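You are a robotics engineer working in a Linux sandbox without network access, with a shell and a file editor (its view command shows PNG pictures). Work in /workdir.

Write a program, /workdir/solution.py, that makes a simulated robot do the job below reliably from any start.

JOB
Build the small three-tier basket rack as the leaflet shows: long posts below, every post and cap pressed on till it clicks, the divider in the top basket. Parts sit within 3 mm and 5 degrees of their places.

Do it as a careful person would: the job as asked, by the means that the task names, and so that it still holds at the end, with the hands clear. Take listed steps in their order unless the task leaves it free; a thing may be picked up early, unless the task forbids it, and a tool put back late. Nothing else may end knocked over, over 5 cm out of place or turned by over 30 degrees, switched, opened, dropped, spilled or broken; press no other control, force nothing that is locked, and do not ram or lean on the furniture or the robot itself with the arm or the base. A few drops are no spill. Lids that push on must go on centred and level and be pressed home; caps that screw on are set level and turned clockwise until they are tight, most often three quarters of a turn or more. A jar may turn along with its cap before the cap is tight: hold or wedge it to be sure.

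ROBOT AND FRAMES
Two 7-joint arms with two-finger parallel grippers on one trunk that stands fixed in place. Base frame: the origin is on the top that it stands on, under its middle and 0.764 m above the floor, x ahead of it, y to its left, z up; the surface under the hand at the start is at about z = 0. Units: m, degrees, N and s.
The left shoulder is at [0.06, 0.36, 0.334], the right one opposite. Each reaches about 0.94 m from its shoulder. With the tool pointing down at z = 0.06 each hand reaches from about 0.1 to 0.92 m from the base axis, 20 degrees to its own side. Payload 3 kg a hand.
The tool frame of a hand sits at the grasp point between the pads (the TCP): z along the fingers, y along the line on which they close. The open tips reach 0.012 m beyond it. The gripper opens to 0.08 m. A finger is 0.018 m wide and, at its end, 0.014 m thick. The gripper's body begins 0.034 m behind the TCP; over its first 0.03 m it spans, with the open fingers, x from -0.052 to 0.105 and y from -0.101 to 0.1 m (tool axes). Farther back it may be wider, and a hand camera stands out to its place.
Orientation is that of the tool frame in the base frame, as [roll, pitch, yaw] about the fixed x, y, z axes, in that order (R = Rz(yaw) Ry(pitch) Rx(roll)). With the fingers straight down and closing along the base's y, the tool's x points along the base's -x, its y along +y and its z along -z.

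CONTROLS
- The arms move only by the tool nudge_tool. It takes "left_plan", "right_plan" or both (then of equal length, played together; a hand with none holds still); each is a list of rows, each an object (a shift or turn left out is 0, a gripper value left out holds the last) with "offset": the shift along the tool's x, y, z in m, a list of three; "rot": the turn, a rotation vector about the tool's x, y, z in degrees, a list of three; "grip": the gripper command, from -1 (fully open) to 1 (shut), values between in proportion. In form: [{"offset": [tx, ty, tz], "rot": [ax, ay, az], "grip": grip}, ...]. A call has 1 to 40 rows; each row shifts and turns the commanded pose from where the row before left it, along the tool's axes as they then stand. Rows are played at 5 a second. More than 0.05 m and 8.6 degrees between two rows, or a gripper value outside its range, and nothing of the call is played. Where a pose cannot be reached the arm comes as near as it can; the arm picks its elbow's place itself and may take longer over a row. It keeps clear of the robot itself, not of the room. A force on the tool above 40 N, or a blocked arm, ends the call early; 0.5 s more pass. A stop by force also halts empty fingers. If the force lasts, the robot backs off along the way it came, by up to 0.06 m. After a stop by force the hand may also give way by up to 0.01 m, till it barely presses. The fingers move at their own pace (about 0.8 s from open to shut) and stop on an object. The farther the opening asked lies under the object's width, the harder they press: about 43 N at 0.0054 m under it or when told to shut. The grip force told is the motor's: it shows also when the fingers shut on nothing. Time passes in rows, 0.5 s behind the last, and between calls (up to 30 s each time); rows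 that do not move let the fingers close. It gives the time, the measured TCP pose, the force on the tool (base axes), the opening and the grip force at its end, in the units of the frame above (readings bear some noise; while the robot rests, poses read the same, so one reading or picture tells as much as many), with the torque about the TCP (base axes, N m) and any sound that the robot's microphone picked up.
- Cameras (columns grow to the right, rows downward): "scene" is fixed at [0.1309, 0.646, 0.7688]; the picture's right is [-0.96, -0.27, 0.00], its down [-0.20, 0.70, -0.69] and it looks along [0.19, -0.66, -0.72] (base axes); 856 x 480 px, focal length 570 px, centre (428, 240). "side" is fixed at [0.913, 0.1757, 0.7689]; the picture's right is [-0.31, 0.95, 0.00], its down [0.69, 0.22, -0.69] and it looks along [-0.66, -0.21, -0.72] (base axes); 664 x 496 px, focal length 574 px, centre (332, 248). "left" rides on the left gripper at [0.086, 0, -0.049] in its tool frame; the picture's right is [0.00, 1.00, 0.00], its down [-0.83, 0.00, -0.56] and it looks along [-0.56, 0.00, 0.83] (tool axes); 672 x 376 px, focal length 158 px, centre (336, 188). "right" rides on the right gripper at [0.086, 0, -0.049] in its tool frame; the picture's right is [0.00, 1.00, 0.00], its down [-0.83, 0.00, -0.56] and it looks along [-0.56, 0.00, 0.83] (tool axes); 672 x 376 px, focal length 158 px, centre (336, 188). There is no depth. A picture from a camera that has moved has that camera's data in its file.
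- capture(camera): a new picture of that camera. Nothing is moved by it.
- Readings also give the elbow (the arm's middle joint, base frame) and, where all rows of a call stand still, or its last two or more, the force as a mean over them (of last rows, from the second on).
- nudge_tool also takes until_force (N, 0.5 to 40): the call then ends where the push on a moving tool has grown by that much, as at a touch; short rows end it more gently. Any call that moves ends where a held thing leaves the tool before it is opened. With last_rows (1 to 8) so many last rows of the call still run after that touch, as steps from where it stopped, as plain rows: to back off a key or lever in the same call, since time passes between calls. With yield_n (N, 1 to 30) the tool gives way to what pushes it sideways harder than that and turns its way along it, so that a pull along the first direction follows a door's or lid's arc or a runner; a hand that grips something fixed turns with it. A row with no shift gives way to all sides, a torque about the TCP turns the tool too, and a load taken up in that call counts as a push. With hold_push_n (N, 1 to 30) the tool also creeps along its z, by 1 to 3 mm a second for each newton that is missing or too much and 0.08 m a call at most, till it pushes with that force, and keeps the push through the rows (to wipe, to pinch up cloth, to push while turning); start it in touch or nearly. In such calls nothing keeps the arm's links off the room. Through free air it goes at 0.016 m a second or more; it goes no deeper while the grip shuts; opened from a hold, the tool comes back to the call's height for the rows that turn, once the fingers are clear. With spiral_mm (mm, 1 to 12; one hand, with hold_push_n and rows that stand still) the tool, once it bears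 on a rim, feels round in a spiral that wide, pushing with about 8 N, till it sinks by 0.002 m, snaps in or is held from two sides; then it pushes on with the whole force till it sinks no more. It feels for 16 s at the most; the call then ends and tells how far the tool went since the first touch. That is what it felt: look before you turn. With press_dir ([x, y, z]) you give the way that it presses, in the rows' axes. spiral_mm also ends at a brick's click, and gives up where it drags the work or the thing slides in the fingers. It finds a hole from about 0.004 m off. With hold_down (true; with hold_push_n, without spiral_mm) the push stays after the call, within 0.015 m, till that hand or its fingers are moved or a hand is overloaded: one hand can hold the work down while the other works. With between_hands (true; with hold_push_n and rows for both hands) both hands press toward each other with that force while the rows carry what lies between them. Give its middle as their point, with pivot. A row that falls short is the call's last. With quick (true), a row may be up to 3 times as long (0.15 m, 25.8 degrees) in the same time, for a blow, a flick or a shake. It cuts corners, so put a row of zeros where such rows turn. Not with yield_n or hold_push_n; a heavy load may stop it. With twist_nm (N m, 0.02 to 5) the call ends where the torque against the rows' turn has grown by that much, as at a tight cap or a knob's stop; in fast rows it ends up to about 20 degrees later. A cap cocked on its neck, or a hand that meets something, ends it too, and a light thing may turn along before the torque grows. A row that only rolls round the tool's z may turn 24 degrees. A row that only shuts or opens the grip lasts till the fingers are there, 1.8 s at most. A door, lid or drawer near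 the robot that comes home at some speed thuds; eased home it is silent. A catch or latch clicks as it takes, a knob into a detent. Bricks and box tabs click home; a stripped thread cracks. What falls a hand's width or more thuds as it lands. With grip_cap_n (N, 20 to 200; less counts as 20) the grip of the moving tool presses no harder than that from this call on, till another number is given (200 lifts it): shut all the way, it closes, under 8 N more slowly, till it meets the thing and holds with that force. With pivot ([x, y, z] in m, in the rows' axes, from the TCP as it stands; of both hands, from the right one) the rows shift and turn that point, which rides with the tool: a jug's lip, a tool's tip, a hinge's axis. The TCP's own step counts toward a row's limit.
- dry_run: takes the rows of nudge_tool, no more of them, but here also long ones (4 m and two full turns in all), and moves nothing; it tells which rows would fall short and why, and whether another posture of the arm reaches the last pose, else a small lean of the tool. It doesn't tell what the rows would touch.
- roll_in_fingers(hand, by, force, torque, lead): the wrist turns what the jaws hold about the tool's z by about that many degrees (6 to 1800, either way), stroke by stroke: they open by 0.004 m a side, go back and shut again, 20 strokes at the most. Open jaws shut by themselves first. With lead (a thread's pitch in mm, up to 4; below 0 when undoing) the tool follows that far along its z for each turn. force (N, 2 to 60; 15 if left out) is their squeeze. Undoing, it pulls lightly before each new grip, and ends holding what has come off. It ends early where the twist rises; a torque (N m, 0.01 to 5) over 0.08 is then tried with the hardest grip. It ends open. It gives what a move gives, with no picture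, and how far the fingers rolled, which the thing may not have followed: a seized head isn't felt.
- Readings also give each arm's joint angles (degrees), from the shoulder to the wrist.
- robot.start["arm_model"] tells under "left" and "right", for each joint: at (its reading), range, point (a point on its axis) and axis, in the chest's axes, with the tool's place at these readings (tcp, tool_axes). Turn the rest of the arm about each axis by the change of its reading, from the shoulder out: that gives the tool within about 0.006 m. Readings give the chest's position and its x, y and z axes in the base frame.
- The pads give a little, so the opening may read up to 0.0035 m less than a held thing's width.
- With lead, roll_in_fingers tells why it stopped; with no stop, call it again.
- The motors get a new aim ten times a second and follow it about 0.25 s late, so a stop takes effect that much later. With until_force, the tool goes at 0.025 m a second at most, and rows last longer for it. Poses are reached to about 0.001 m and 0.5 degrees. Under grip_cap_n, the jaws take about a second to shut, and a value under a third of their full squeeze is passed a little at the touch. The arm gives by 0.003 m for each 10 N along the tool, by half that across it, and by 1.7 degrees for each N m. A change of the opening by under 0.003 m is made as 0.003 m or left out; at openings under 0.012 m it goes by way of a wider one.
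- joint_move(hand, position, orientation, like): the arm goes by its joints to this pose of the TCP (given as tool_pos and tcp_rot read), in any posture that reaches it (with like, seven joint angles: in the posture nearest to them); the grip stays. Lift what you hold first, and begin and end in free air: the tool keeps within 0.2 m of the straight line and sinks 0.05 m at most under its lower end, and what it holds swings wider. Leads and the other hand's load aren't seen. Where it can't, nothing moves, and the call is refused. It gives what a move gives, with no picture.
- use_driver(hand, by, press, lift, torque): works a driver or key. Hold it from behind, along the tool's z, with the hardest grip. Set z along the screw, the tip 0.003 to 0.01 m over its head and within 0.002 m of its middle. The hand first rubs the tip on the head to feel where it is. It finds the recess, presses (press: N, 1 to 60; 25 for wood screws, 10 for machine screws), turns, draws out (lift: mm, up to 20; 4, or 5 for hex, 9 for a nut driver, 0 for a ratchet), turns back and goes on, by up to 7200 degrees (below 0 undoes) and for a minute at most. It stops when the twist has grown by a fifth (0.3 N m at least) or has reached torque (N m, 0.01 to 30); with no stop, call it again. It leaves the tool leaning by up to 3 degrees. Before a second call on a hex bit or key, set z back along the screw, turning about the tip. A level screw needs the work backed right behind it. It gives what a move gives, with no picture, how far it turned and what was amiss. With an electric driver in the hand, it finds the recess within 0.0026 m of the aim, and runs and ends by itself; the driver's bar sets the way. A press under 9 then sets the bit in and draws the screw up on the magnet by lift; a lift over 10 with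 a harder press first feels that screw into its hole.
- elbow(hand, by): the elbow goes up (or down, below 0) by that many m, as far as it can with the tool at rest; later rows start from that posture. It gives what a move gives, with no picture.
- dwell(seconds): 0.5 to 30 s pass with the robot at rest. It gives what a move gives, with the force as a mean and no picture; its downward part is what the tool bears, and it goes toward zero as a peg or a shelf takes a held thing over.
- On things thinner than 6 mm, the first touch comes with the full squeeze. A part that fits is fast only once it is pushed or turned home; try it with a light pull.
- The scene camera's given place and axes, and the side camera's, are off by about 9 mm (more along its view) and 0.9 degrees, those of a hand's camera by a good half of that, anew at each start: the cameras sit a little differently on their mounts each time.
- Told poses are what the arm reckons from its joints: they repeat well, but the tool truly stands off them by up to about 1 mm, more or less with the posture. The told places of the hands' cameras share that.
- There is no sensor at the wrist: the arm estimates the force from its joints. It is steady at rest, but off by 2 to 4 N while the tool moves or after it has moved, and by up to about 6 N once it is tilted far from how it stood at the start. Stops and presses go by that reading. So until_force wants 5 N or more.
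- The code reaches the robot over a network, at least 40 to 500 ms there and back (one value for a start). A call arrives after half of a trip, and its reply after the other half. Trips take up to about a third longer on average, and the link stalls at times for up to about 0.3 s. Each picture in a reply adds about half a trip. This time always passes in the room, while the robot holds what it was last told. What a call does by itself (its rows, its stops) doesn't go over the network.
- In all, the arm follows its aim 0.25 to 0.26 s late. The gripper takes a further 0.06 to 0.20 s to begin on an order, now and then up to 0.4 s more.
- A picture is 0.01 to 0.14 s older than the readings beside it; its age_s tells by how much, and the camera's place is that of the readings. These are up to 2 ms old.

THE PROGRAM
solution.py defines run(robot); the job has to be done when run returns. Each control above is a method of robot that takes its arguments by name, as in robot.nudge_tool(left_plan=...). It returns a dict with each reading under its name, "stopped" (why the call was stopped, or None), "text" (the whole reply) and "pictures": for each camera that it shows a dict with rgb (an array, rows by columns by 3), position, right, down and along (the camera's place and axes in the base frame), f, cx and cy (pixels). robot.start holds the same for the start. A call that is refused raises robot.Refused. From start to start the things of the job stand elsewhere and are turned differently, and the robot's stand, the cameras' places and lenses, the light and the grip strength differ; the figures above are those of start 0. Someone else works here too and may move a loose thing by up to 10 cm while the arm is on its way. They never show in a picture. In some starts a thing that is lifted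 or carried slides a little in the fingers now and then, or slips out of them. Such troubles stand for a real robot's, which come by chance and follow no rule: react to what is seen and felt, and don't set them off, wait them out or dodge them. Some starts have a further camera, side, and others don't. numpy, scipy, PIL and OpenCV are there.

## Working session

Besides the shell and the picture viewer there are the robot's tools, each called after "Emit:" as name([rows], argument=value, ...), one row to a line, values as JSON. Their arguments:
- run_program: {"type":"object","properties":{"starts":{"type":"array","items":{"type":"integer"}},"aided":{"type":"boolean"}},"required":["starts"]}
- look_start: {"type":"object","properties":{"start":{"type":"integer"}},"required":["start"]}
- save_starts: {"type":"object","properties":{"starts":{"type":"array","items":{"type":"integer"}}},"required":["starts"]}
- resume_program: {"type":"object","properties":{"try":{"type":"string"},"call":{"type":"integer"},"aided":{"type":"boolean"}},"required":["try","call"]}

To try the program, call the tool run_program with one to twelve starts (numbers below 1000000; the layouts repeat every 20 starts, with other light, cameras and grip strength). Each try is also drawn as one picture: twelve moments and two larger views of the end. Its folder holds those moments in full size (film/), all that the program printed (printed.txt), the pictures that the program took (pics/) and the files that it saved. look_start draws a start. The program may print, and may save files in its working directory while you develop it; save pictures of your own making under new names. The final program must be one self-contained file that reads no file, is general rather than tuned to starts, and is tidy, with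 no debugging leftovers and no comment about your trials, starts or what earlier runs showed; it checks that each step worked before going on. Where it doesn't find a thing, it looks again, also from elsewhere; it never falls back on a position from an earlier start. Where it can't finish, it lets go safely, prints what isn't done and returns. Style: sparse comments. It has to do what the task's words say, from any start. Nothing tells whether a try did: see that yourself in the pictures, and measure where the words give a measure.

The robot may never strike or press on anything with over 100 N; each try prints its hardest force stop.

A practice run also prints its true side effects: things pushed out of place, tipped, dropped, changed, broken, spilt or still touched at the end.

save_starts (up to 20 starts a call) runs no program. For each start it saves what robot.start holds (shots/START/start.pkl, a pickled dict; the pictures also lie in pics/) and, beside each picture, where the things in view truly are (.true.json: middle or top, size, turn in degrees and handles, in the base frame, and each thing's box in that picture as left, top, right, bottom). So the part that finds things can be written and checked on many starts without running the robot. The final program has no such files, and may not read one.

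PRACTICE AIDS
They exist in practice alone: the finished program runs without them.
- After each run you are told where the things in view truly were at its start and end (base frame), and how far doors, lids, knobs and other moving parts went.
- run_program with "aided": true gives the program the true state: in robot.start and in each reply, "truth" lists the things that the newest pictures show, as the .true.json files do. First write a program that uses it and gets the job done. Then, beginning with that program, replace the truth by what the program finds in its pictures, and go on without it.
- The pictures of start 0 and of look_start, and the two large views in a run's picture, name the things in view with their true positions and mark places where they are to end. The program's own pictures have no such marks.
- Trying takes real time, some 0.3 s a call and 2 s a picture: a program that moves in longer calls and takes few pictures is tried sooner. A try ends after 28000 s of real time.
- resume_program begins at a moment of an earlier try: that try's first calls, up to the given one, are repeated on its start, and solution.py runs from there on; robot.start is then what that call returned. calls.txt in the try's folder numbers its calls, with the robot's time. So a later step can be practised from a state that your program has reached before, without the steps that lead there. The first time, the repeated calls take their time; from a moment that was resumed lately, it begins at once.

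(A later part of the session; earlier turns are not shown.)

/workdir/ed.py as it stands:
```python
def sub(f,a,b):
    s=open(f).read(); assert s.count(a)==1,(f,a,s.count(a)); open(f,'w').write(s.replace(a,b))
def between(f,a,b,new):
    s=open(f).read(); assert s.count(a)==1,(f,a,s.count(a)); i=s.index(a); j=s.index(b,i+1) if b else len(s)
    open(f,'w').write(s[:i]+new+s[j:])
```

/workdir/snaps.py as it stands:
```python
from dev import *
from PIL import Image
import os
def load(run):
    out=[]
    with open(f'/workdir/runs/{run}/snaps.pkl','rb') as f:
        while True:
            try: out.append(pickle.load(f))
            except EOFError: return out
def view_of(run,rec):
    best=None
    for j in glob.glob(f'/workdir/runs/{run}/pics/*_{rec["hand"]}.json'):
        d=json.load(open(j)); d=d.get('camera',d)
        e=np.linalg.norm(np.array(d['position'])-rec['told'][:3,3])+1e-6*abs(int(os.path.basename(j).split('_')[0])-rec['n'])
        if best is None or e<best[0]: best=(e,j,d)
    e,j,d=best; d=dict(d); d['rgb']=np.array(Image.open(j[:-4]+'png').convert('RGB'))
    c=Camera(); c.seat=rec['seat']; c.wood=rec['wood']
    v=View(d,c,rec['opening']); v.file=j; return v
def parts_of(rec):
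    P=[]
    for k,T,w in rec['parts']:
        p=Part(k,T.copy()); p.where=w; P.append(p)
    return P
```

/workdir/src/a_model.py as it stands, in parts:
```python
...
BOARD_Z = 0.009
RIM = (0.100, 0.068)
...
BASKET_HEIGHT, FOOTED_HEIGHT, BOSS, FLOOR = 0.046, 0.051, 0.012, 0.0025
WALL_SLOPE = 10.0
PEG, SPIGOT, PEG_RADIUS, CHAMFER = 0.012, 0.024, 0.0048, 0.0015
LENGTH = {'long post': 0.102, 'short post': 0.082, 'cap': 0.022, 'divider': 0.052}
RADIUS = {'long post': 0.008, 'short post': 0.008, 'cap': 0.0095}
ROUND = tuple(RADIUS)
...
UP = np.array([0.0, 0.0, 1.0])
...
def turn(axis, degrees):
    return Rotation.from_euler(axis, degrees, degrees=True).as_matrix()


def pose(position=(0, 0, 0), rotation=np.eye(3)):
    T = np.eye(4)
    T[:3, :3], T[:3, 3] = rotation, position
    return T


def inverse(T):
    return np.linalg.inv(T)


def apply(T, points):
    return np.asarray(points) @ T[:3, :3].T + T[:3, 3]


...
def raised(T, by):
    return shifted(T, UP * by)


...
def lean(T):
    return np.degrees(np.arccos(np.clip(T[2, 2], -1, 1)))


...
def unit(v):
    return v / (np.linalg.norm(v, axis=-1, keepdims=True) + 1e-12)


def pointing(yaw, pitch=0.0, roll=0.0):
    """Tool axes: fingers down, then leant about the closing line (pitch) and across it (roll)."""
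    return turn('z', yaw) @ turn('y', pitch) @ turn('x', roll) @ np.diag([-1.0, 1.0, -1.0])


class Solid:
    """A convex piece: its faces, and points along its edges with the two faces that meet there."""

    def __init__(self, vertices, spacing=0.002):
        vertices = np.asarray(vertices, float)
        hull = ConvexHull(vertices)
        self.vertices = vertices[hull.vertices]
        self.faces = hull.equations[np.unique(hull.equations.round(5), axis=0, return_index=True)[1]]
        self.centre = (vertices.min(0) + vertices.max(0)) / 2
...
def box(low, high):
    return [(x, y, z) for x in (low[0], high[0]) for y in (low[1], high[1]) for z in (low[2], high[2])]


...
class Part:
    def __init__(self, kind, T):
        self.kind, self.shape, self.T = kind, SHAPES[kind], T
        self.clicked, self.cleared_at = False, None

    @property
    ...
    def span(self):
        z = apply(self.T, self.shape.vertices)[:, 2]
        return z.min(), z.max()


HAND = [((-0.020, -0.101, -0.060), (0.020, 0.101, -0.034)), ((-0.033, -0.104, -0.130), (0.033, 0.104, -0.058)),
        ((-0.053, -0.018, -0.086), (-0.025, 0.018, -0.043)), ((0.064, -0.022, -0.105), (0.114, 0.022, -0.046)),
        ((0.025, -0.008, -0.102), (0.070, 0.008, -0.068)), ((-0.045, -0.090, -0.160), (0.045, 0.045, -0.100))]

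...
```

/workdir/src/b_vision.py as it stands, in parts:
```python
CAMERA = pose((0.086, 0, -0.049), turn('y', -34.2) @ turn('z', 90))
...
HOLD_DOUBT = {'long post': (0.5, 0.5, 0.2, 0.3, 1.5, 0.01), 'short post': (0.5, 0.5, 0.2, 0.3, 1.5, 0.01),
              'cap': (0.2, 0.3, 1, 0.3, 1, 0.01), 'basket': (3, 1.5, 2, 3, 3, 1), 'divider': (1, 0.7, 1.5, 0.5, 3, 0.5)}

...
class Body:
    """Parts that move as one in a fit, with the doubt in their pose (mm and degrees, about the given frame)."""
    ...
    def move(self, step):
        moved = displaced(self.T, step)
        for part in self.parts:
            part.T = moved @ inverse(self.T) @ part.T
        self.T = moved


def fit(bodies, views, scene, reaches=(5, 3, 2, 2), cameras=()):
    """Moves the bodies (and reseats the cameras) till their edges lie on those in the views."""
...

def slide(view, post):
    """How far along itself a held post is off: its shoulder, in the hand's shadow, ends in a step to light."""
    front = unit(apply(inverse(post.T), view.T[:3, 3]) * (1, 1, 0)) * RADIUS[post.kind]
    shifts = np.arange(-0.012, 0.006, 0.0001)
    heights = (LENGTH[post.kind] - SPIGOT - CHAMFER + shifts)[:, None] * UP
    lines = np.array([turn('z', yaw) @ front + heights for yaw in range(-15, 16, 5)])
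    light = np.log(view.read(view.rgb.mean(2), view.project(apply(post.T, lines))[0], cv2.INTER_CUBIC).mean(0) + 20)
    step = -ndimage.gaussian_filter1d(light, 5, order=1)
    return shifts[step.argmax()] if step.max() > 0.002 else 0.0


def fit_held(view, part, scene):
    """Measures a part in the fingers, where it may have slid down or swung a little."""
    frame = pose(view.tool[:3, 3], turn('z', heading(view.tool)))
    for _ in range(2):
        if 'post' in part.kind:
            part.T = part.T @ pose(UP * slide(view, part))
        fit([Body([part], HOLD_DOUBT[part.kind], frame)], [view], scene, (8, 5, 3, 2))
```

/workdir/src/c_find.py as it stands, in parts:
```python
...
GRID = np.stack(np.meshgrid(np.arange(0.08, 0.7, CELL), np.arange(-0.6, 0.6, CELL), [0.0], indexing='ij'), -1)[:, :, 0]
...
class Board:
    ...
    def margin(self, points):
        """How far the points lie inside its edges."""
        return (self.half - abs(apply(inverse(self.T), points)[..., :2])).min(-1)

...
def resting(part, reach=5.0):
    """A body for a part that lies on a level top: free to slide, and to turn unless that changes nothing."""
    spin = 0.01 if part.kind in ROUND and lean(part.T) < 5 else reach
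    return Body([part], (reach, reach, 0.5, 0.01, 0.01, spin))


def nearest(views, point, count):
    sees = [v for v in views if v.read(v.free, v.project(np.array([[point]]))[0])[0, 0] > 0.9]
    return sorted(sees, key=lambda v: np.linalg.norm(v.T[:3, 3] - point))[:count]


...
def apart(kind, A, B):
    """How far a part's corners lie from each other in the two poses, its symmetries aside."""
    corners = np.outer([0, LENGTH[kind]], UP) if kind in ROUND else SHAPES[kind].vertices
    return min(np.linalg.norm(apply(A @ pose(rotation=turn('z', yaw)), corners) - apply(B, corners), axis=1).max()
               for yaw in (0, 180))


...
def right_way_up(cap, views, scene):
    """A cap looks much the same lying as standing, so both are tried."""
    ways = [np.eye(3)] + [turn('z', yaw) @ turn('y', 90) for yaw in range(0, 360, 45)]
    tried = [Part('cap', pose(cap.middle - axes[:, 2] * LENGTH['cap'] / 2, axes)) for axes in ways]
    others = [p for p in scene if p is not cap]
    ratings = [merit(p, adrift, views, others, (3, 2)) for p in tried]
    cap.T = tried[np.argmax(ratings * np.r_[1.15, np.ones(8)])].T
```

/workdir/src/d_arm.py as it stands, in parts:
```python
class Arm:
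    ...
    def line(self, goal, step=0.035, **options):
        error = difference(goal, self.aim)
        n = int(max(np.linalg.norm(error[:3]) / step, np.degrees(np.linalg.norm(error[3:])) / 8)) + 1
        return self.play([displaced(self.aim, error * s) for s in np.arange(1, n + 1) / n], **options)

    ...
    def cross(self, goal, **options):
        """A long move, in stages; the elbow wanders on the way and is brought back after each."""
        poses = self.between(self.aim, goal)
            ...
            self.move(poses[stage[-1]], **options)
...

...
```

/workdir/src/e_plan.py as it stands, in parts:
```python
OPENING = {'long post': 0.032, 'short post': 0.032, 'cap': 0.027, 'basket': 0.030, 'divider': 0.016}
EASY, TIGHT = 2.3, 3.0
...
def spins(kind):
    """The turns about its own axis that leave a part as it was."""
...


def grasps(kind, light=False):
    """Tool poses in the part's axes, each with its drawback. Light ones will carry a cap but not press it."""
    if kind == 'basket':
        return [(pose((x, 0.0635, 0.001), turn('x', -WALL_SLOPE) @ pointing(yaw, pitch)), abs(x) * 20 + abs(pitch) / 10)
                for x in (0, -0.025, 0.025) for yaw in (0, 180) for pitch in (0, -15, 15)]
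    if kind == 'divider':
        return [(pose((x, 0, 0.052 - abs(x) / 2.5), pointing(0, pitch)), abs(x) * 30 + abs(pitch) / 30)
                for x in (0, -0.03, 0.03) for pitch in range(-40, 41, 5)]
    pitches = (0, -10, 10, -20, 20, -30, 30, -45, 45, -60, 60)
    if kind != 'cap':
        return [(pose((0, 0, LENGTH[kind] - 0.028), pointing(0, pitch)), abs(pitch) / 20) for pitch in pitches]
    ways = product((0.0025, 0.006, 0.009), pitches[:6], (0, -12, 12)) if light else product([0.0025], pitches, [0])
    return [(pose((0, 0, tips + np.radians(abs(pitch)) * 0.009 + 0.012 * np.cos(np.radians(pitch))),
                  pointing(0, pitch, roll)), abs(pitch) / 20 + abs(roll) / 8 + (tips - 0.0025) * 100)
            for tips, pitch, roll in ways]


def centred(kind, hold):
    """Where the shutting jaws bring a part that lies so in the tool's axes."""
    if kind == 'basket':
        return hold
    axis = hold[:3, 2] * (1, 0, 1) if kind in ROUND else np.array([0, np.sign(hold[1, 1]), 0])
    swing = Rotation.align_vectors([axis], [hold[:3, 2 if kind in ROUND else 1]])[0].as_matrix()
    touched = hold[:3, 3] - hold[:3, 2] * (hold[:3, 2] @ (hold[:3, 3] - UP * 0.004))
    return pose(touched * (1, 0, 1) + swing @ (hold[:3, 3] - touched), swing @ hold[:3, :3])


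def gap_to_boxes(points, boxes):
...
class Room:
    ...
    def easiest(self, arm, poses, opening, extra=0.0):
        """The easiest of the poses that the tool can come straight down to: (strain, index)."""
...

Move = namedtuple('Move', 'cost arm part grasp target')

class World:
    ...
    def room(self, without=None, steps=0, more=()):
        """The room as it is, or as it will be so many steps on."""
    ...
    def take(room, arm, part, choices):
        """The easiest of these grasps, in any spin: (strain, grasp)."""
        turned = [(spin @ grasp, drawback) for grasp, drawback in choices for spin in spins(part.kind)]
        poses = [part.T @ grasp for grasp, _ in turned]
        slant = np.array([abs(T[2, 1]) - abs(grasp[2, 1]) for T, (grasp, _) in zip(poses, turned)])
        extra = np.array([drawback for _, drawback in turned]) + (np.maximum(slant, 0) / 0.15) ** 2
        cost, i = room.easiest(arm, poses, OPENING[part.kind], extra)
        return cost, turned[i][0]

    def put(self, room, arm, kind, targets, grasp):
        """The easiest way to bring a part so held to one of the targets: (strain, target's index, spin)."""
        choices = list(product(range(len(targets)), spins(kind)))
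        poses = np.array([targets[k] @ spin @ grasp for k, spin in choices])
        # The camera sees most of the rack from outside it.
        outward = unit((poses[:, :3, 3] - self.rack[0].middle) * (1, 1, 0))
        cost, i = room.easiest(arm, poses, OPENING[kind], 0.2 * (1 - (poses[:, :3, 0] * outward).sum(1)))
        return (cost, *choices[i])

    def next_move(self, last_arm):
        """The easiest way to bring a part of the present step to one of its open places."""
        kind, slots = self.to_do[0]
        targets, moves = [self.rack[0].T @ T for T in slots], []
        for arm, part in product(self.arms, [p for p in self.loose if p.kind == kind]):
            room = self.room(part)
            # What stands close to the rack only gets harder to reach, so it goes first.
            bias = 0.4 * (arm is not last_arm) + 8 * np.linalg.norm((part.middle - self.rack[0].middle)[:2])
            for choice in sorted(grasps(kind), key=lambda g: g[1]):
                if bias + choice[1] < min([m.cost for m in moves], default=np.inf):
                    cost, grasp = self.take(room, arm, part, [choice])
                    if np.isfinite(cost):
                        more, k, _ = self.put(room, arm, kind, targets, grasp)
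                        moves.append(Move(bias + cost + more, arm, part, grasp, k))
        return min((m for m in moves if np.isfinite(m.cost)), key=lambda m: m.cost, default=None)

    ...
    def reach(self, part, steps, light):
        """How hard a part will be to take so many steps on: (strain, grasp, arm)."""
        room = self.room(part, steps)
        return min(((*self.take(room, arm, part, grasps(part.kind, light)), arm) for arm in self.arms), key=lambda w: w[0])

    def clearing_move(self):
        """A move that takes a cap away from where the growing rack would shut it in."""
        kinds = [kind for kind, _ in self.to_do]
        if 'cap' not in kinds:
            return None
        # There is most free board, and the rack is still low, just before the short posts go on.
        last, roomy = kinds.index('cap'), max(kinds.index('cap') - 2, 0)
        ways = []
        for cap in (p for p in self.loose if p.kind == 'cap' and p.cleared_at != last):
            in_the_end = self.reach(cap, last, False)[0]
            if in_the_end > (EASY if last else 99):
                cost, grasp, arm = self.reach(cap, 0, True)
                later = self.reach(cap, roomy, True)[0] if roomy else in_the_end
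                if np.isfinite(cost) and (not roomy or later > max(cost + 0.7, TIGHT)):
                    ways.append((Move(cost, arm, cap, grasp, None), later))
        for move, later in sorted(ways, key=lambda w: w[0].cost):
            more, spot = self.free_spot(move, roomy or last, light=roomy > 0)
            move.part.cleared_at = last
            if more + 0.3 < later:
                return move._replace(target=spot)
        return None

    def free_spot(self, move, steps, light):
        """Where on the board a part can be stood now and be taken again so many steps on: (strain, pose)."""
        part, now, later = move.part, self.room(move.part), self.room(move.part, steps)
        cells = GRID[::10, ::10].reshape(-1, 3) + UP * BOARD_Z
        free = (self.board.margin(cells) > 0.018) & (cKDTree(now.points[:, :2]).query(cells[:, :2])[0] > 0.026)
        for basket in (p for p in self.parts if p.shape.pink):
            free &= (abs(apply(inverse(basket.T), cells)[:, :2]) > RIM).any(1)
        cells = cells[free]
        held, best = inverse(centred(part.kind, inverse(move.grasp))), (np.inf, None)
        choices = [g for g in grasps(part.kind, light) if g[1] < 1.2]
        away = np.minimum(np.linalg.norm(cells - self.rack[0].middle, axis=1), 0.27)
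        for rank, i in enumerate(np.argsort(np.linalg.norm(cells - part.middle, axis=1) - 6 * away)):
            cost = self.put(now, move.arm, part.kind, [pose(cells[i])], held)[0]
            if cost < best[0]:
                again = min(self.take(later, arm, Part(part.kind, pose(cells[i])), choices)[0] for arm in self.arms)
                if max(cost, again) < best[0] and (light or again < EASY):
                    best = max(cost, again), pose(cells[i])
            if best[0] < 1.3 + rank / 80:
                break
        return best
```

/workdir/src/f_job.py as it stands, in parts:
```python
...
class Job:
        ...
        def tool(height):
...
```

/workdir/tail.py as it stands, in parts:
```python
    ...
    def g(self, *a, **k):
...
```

View /workdir/start0/pics/000_scene.png

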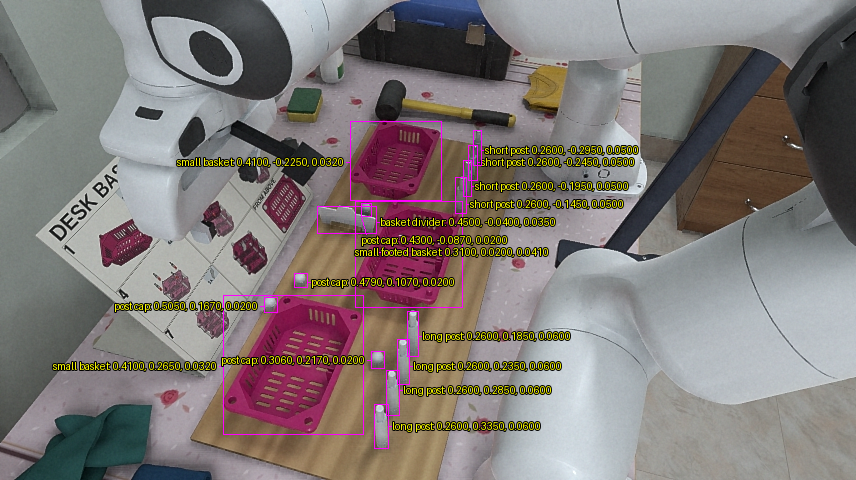

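```bash
cd /workdir && grep -h mounted runs/016_start{3,4,6,8,10,11}/log.txt | awk '{$1=$1};1' | sed 's/ rack .*//' | sort | awk 'NR%3==0' | cut -c1-110; cat u11.py fa.py snaps2.py ed.py x7.py
```

```text
mounted basket clicked False off [ 0. -0.1 -0.1 0. -0.1 0. ] share 0.93
mounted basket clicked False off [ 0.4 -0.1 0.2 0.1 0. -0.1] share 0.71
mounted cap clicked True off [ 0. 0.7 2. 1.1 1.2 -0. ] share 0.41
mounted cap clicked True off [ 0.3 0.5 0.8 -0.1 -0.2 -0. ] share 0.79
mounted cap clicked True off [ 0.7 0.4 0.6 -1.1 -0.5 0. ] share 0.31
mounted cap clicked True off [-0. -1.1 1.4 -1.3 -1. -0. ] share 0.46
mounted cap clicked True off [-0.5 -0.3 0.9 -1.7 0.5 0. ] share 0.70
mounted cap clicked True off [-1.4 -0.2 1.6 -0.5 0.6 -0. ] share 0.29
mounted divider clicked False off [-0.3 0.4 0.4 0.5 0.1 0. ] share 0.11
mounted long post clicked False off [ 0.2 -0.8 2.8 0.7 0.2 -0. ] share 0.69
mounted long post clicked False off [ 0.3 -0.4 2.6 0.4 -0. 0. ] share 0.77
mounted long post clicked False off [-0.2 -0.1 0.9 -0.6 -0. -0. ] share 0.81
mounted long post clicked False off [-0.3 -0.6 2.8 0.3 -0.2 0. ] share 0.65
mounted long post clicked False off [-0.5 0.2 1.4 0.5 0.9 0. ] share 0.52
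mounted long post clicked False off [-0.9 -0.3 3.2 0.2 -0.6 -0. ] share 0.79
mounted long post clicked False off [0.7 0.4 3.9 0.1 1. 0. ] share 0.50
mounted short post clicked True off [ 0.2 -0.1 0.4 -0.1 0.5 0. ] share 0.82
mounted short post clicked True off [ 0.5 1. 3.7 -0.4 -0. -0. ] share 0.71
mounted short post clicked True off [-0.1 0. -1.2 0.5 1.6 0. ] share 0.66
mounted short post clicked True off [-0.4 0.6 2. -0.1 -0. -0. ] share 0.68
mounted short post clicked True off [-1.2 1.9 4.5 -0.6 -0.3 -0. ] share 0.23
mounted short post clicked True off [-2.7 0.3 -0.9 0.3 1.7 0. ] share 0.33
from dev import *
def setup(s):
    st=pickle.load(open(f'shots/{s}/start.pkl','rb'))
    class R: start=st
    L=Link(R); arms=[Arm(L,'left'),Arm(L,'right')]; P=truth(s)
    F=[p for p in P if p.kind=='footed basket'][0]; D=[p for p in P if p.kind=='long post']
    D.sort(key=lambda p:p.T[1,3]); a=np.degrees(np.arctan2(*(D[-1].T[:2,3]-D[0].T[:2,3])[::-1]))-90
    b=Board.__new__(Board); b.T=pose(D[0].T[:3,3],turn('z',a))@pose((0.086,-0.165,0)); b.half=np.array([0.168,0.377])
    st=np.linspace(-1,1,15); b.top=apply(b.T,[(x*b.half[0],y*b.half[1],0) for x in st for y in st]); b.leaflet=b.behind(0.015,30,0)
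    return arms,P,F,b
def ang(T): return round(float(np.degrees(np.arctan2(-T[0,1],T[1,1])))),round(float(np.degrees(np.arcsin(-T[2,0]))))
if __name__=='__main__':
  for s in map(int,sys.argv[1:]):
    arms,P,F,b=setup(s); t=time.time()
    full=[F]+[Part(k,F.T@T) for k,Ts in places() for T in Ts if k!='divider']
    out=[]
    for p in P:
        if p.kind in('cap','divider'):
            rest=[q for q in P if q.kind in ('cap','divider') and q is not p and p.kind=='cap']
            r=Room(b,full+rest); c=min((c,a.name[0],ang(p.T@g)) for a in arms for c,g in ways_to_take(r,a,p))
            txt=f'{p.kind[0]}{(p.T[:2,3]*1000).round().astype(int)} {c[0]:.1f}{c[1]}{c[2]}'
            if c[0]>2.5 and p.kind=='cap':
                r=Room(b,[q for q in P if q is not p]); c=min((c,a.name[0],ang(p.T@g)) for a in arms for c,g in ways_to_take(r,a,p)); txt+=f' NOW {c[0]:.1f}{c[2]}'
            out.append(txt)
    print(s,round(time.time()-t),' | '.join(out),flush=True)
from snaps import *
def world_of(r):
    st=pickle.load(open('shots/0/start.pkl','rb'))
    class L: reply=st
    arms=[]
    for d in r['arms']:
        a=Arm.__new__(Arm); vars(a).update(d); a.link=L; a.camera=Camera(); vars(a.camera).update(d['camera']); arms.append(a)
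    w=World(arms); w.board=Board.__new__(Board); vars(w.board).update(r['board']); w.to_do=r['to_do']
    for (k,T,where),x in zip(r['parts'],r['extra']):
        p=Part(k,T.copy()); vars(p).update(x); p.where=where; (w.rack if where=='rack' else w.loose).append(p)
    return w
if __name__=='__main__':
  for run,i in (('016_start7',102),('016_start8',104),('016_start11',95),('016_start4',91),('016_start10',88)):
    r=load(run)[i]; w=world_of(r); T=r['told']@inverse(CAMERA); T[2,3]=0.068 if 'trouble' in r['tag'] else 0.061; a=w.arms[0]
    q,J,A,room=a.solve([T]); print(run,'leaflet',show(difference(w.board.leaflet,np.eye(4))).round(),'q',q[0].round())
    R=w.room()
    for n,p in (('wrist',J[0,4]),('j7',J[0,6]),('heel',T[:3,3]-0.207*T[:3,2]),('fore.3',J[0,4]*.7+J[0,3]*.3)):
        print('   ',n,(p*1000).round(),'to parts',round(R.tree.query(p)[0]*1000),'to leaflet',round(-apply(inverse(w.board.leaflet),p)[0]*1000))
from snaps import *
def views_between(run,a,b,rec):
    cams={}
    for d in rec['arms']:
        c=Camera(); vars(c).update(d['camera']); cams[d['name']]=c
    out=[]
    for j in sorted(glob.glob(f'/workdir/runs/{run}/pics/*.json'),key=lambda j:int(os.path.basename(j).split('_')[0])):
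        n,h=os.path.basename(j)[:-5].split('_')[:2]; n=int(n)
        if h in cams and a<=n<=b and n>0:
            d=json.load(open(j)); d=dict(d.get('camera',d)); d['rgb']=np.array(Image.open(j[:-4]+'png').convert('RGB'))
            v=View(d,cams[h],0.08); v.n=n; v.hand=h; out.append(v)
    return out
def board_of(rec):
    b=Board.__new__(Board); vars(b).update(rec['board']); return b
def sub(f,a,b):
    s=open(f).read(); assert s.count(a)==1,(f,a,s.count(a)); open(f,'w').write(s.replace(a,b))
def between(f,a,b,new):
    s=open(f).read(); assert s.count(a)==1,(f,a,s.count(a)); i=s.index(a); j=s.index(b,i+1) if b else len(s)
    open(f,'w').write(s[:i]+new+s[j:])
from snaps2 import *
from fa import world_of
def dataset(s,run='018'):
    run=f'{run}_start{s}'; R=load(run); r=R[-1]; n,T=pickle.load(open(f'runs/{run}/truth.pkl','rb'))
    first=[x for x in R if x['tag']=='first_survey'][0]
    return views_between(run,n+1,10**6,r),board_of(r),parts_of(first),T,r
def report(P,T):
    for p in P:
        c=[t for t in T if NAMES.get(t['name'])==p.kind]; t=min(c,key=lambda t:np.linalg.norm(np.array(t['centre'])-p.middle))
        print('   ',p.kind,(p.middle*1000).round(),'err',((p.middle-t['centre'])*1000).round(1),'tilt',round(lean(p.T)),t['tilt'])
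if __name__=='__main__':
  ims=[]
  for s in map(int,sys.argv[1:]):
    V,b,P,T,r=dataset(s); t=time.time(); keep=[]
    for p in P:
        m=merit(p,resting,V,P,(4,2,2))
        if m>0 or p.kind=='footed basket': keep.append(p)
    miss=lambda:list((Counter(KIT)-Counter(p.kind for p in keep)).elements())
    print(s,len(V),'views; lost',miss())
    new=find_standing(V,b,keep,miss()); keep+=new; print('  standing',round(time.time()-t)); report(new,T)
    new=find_fallen(V,b,keep,miss()); keep+=new; print('  fallen',round(time.time()-t)); report(new,T)
    caps=[p for p in keep if p.kind=='cap']
    for c in caps: right_way_up(c,V,keep)
    print('  caps',round(time.time()-t),[round(lean(c.T)) for c in caps],'missing',miss())
    ims+=[overlay(v,keep,keep,sc=1) for v in (V[1],V[4],V[-4])]
  sheet(ims,3,'v/a.png')
```

```bash
cd /workdir && cp -r src src_bak_ctx5 && cat > p1.py <<'EOF'
from ed import *
f='src/a_model.py'
sub(f,'''class Solid:''','''def upright(tool, up=UP):
    """A frame at the tool with z along up and y along the closing line."""
    x = unit(np.cross(tool[:3, 1], up))
    return pose(tool[:3, 3], np.array([x, np.cross(up, x), up]).T)


class Solid:''')
sub(f,'''        self.clicked, self.cleared_at = False, None
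''','''        self.clicked, self.presses, self.cleared_at = False, 0, None
''')
sub(f,'''        return z.min(), z.max()
''','''        return z.min(), z.max()

    def covers(self, points):
        """Whether the points lie over or under this basket."""
        return self.shape.pink & (abs(apply(inverse(self.T), points)[..., :2]) < RIM).all(-1)
''')

f='src/b_vision.py'
sub(f,'''


def slide(view, post):''','''

def slide(view, post):''')
between(f,'def fit_held(view',None,'''def fit_held(view, part, scene):
    """Measures a part in the fingers, where it may have slid or swung a little."""
    from_above = view.tool[:3, 2] @ part.T[:3, 2] < -0.8
    doubt = HOLD_DOUBT[part.kind if from_above or part.kind not in ROUND else 'sideways']
    for _ in range(2):
        if 'post' in part.kind and from_above:
            part.T = part.T @ pose(UP * slide(view, part))
        fit([Body([part], doubt, upright(view.tool, part.T[:3, 2]))], [view], scene, (8, 5, 3, 2))
''')
sub(f,'''(1, 0.7, 1.5, 0.5, 3, 0.5)}''','''(1, 0.7, 1.5, 0.5, 3, 0.5),
              'sideways': (1, 0.3, 1.5, 0.3, 1.5, 0.01)}''')

f='src/c_find.py'
sub(f,'''    cap.T = tried[np.argmax(ratings * np.r_[1.15, np.ones(8)])].T
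''','''    cap.T = tried[np.argmax(ratings * np.r_[1.15, np.ones(8)])].T


def bed(part, views, scene):
    """Sets a part squarely on the board or on a basket's floor, if it lies about so."""
    axis = part.T[:3, 2]
    square = unit(axis * (1, 1, 0)) if part.kind in ROUND and lean(part.T) > 45 else UP
    swing = Rotation.align_vectors([square], [axis])[0].as_matrix()
    level = Part(part.kind, pose(part.middle, swing) @ pose(-part.middle) @ part.T)
    floors = [p.span[1] - BASKET_HEIGHT + FLOOR - PEG * (p.kind == 'footed basket')
              for p in scene if p is not part and p.covers(part.middle)]
    for z in [BOARD_Z] + floors:
        T = raised(level.T, z - level.span[0] + (part.shape.height + part.shape.vertices[:, 2].min() if part.shape.pink else 0))
        if apart(part.kind, T, part.T) < 0.0035:
            part.T = T
            fit([resting(part)], nearest(views, part.middle, 8), scene, (3, 2))
''')

f='src/e_plan.py'
between(f,'def grasps(kind','def centred','''def grasps(part, light=False):
    """Tool poses in the part's axes, each with its drawback. Light ones will carry a cap but not press it."""
    kind = part.kind
    if kind == 'basket':
        return [(pose((x, 0.0635, 0.001), turn('x', -WALL_SLOPE) @ pointing(yaw, pitch)), abs(x) * 20 + abs(pitch) / 10)
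                for x in (0, -0.025, 0.025) for yaw in (0, 180) for pitch in (0, -15, 15)]
    if kind == 'divider':
        return [(pose((x, 0, 0.052 - abs(x) / 2.5), pointing(0, pitch)), abs(x) * 30 + abs(pitch) / 30)
                for x in (0, -0.03, 0.03) for pitch in range(-40, 41, 5)]
    pitches = (0, -10, 10, -20, 20, -30, 30, -45, 45, -60, 60)
    if kind == 'cap':
        ways = product((0.0025, 0.006, 0.009), pitches[:6], (0, -12, 12)) if light else product([0.0025], pitches, [0])
        found = [(pose((0, 0, tips + overreach(pitch)), pointing(0, pitch, roll)),
                  abs(pitch) / 20 + abs(roll) / 8 + (tips - 0.0025) * 100) for tips, pitch, roll in ways]
    else:
        found = [(pose((0, 0, LENGTH[kind] - 0.028), pointing(0, pitch)), abs(pitch) / 20) for pitch in pitches]
    for pitch in (-45, -60, -75, -90, 90, 78, 66) if lean(part.T) > 30 else ():
        off_axis = np.sign(pitch) * (overreach(90 - abs(pitch)) - RADIUS[kind] + 0.002)
        heights = [0.0025 + overreach(pitch)] if kind == 'cap' else np.linspace(LENGTH[kind] - 0.036, 0.028, 3)
        found += [(pose((off_axis, 0, z), pointing(0, pitch)), abs(abs(pitch) - 70) / 40 + 0.2 * i)
                  for i, z in enumerate(heights)]
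    return found


def overreach(pitch):
    """How far the fingers of a leaning tool reach below its middle."""
    return 0.012 * np.cos(np.radians(pitch)) + 0.009 * abs(np.sin(np.radians(pitch)))


def rests(part, grasp):
    """The turns in which a part so held can be put down: standing, or lying under the hand."""
    if part.kind not in ROUND or grasp[2, 2] < -0.75:
        return [np.eye(3)]
    up = -unit(grasp[:3, 2] * (1, 1, 0))
    return [np.eye(3), np.array([UP, np.cross(up, UP), up])]


''')
sub(f,"Move = namedtuple('Move', 'cost arm part grasp target')","Move = namedtuple('Move', 'cost arm part grasp spot', defaults=[None])")
sub(f,'''        turned = [(spin @ grasp, drawback) for grasp, drawback in choices for spin in spins(part.kind)]
''','''        level = pose(rotation=turn('z', np.degrees(np.arctan2(part.T[2, 1], part.T[2, 0])) * (part.kind in ROUND)))
        turned = [(level @ spin @ grasp, drawback) for grasp, drawback in choices for spin in spins(part.kind)]
''')
sub(f,'''        cost, i = room.easiest(arm, poses, OPENING[kind], 0.2 * (1 - (poses[:, :3, 0] * outward).sum(1)))
''','''        lens = unit(poses[:, :3, :3] @ CAMERA[:3, 3] * (1, 1, 0))
        cost, i = room.easiest(arm, poses, OPENING[kind], 0.2 * (1 - (lens * outward).sum(1)))
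''')
sub(f,"sorted(grasps(kind), key","sorted(grasps(part), key")
sub(f,'''                        more, k, _ = self.put(room, arm, kind, targets, grasp)
                        moves.append(Move(bias + cost + more, arm, part, grasp, k))
''','''                        moves.append(Move(bias + cost + self.put(room, arm, kind, targets, grasp)[0], arm, part, grasp))
''')
sub(f,"grasps(part.kind, light)), arm)","grasps(part, light)), arm)")
sub(f,'''    def clearing_move(self):''','''    def emptying_move(self):
        """A move that takes a fallen post or cap out of a basket."""
        for part in self.loose:
            if part.kind in ROUND and part.kind != self.to_do[0][0] and any(p.covers(part.middle) for p in self.parts):
                cost, grasp, arm = self.reach(part, 0, True)
                spot = self.free_spot(arm, part, grasp, light=True)[1] if np.isfinite(cost) else None
                if spot is not None:
                    return Move(cost, arm, part, grasp, spot)
        return None

    def clearing_move(self):''')
sub(f,"Move(cost, arm, cap, grasp, None)","Move(cost, arm, cap, grasp)")
sub(f,"self.free_spot(move, roomy or last, light=roomy > 0)","self.free_spot(move.arm, move.part, move.grasp, roomy or last, light=roomy > 0)")
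sub(f,"move._replace(target=spot)","move._replace(spot=spot)")
between(f,'    def free_spot(self',None,'''    def free_spot(self, arm, part, grasp, steps=0, light=False):
        """Where on the board a part can be put now and be taken again so many steps on: (strain, pose)."""
        now, later = self.room(part), self.room(part, steps)
        cells = GRID[::10, ::10].reshape(-1, 3) + UP * BOARD_Z
        free = (self.board.margin(cells) > 0.018) & (cKDTree(now.points[:, :2]).query(cells[:, :2])[0] > 0.026)
        cells = cells[free & ~np.any([p.covers(cells) for p in self.parts if p is not part], axis=0)]
        away = np.minimum(np.linalg.norm(cells - self.rack[0].middle, axis=1), 0.27)
        cells = cells[np.argsort(np.linalg.norm(cells - part.middle, axis=1) - 6 * away)]
        held, best = inverse(centred(part.kind, inverse(grasp))), (np.inf, None)
        for rank, (cell, rest) in enumerate(product(cells, rests(part, held))):
            spots = self.fitting(now, part, cell, rest)
            cost, i = now.easiest(arm, [T @ held for T in spots], OPENING[part.kind]) if spots else (np.inf, 0)
            if cost < best[0]:
                put = Part(part.kind, spots[i])
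                choices = [g for g in grasps(put, light) if g[1] < 1.2]
                again = min(self.take(later, other, put, choices)[0] for other in self.arms)
                if max(cost, again) < best[0] and (light or again < EASY):
                    best = max(cost, again), put.T
            if best[0] < 1.3 + rank / 80:
                break
        return best

    def fitting(self, room, part, cell, rest):
        """The poses over that spot of the board at which the part, so turned, stays clear of everything."""
        corners = part.shape.vertices @ rest.T
        half, middle = np.ptp(corners, axis=0) / 2, (corners.min(0) + corners.max(0)) / 2
        near = room.points[np.linalg.norm((room.points - cell)[:, :2], axis=1) < np.linalg.norm(half) + 0.02]
        frames = [pose(cell, turn('z', yaw)) for yaw in range(0, 360, 10)]
        return [F @ pose(UP * half[2] - middle, rest) for F in frames
                if self.board.margin(apply(F, box(-half, half))).min() > 0.004
                and gap_to_boxes(apply(inverse(F), near) * (1, 1, 0), [(-half, half)]) > 0.012]

    def attach(self, part, place):
        """Counts a part to the rack."""
        slots = self.to_do[0][1]
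        slots.pop(np.argmin([apart(part.kind, place, T) for T in slots]))
        part.T = self.rack[0].T @ place
        self.loose.remove(part)
        self.rack.append(part)

    def detach(self, part):
        self.to_do[0][1].append(inverse(self.rack[0].T) @ part.T)
        self.rack.remove(part)
''')
EOF
python3 p1.py; sed -n '/def __init__(self, kind):/,/self.height/p' src/a_model.py | grep -n "0.0454\|height"; cat dev.py | head -30; cat u14.py
```

```text
8:                                 + octagon(0.0857, 0.0537, 0.027, -0.0454), 0.004)]
14:            self.height = FOOTED_HEIGHT if kind == 'footed basket' else BASKET_HEIGHT
import glob, json, pickle, sys, time
exec(''.join(open(f).read() for f in sorted(glob.glob('/workdir/src/*.py'))))
np.set_printoptions(precision=2,suppress=True,linewidth=170)
NAMES={'small footed basket':'footed basket','small basket':'basket','long post':'long post','short post':'short post','post cap':'cap','basket divider':'divider'}
def truth_parts(things):
    out=[]
    for t in things:
        k=NAMES.get(t['name'])
        if not k: continue
        x,y,z=t['centre']; f,top=t['foot_top_z']
        if k=='footed basket': T=pose((x,y,top-0.012),turn('z',t['yaw']))
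        elif k=='basket': T=pose((x,y,top),turn('z',t['yaw']))
        elif k=='divider': T=pose((x,y,f),turn('z',t['yaw']+90))
        else: T=pose((x,y,f))
        out.append(Part(k,T))
    return out
def truth(s):
    th={}
    for f in glob.glob(f'/workdir/shots/{s%20}/pics/*.true.json'):
        for t in json.load(open(f))['things']: th[(t['name'],tuple(t['centre']))]=t
    return truth_parts(th.values())
def survey_views(s,run='007'):
    data=pickle.load(open(f'/workdir/runs/{run}_start{s}/survey.pkl','rb'))[0]
    cams={'left':Camera(),'right':Camera()}
    vs=[]
    for h,p,o in data:
        v=View(p,cams[h],o); v.hand=h; vs.append(v)
    return vs,cams
def overlay(view,parts,scene=None,sc=2,reach=2,crop=None,flip=True):
    im=cv2.resize(view.rgb[...,::-1].astype(np.uint8),None,fx=sc,fy=sc,interpolation=cv2.INTER_CUBIC)
from u11 import *
for s in map(int,sys.argv[1:]):
    arms,P,F,b=setup(s); t=time.time(); out=[]
    W=World(arms); W.board=b; W.rack=[F]; W.loose=[p for p in P if p is not F]; last=None
    while W.to_do:
        kind,slots=W.to_do[0]
        if len(slots) in (4,) or kind=='basket':
          for _ in range(6):
            m=W.clearing_move()
            if not m: break
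            out.append(f'[cap {(m.part.T[:2,3]*1000).round().astype(int)}>{(m.target[:2,3]*1000).round().astype(int)} {m.arm.name[0]}{m.cost:.1f}]'); m.part.T=m.target; last=m.arm
        m=W.next_move(last)
        if not m:
            out.append(f'FAIL {kind} {[(p.T[:2,3]*1000).round() for p in W.loose if p.kind==kind]}'); W.to_do.pop(0); continue
        c=m.cost-8*np.linalg.norm((m.part.middle-F.middle)[:2])
        out.append(f'{kind[0]}{m.arm.name[0].upper()}{c:.1f}'+(f'/{ang(m.part.T@m.grasp)[1]}' if ang(m.part.T@m.grasp)[1] else '')); last=m.arm
        m.part.T=F.T@slots.pop(m.target); W.loose.remove(m.part); W.rack.append(m.part)
        if not slots: W.to_do.pop(0)
    print(s,round(time.time()-t),' '.join(out),flush=True)
```

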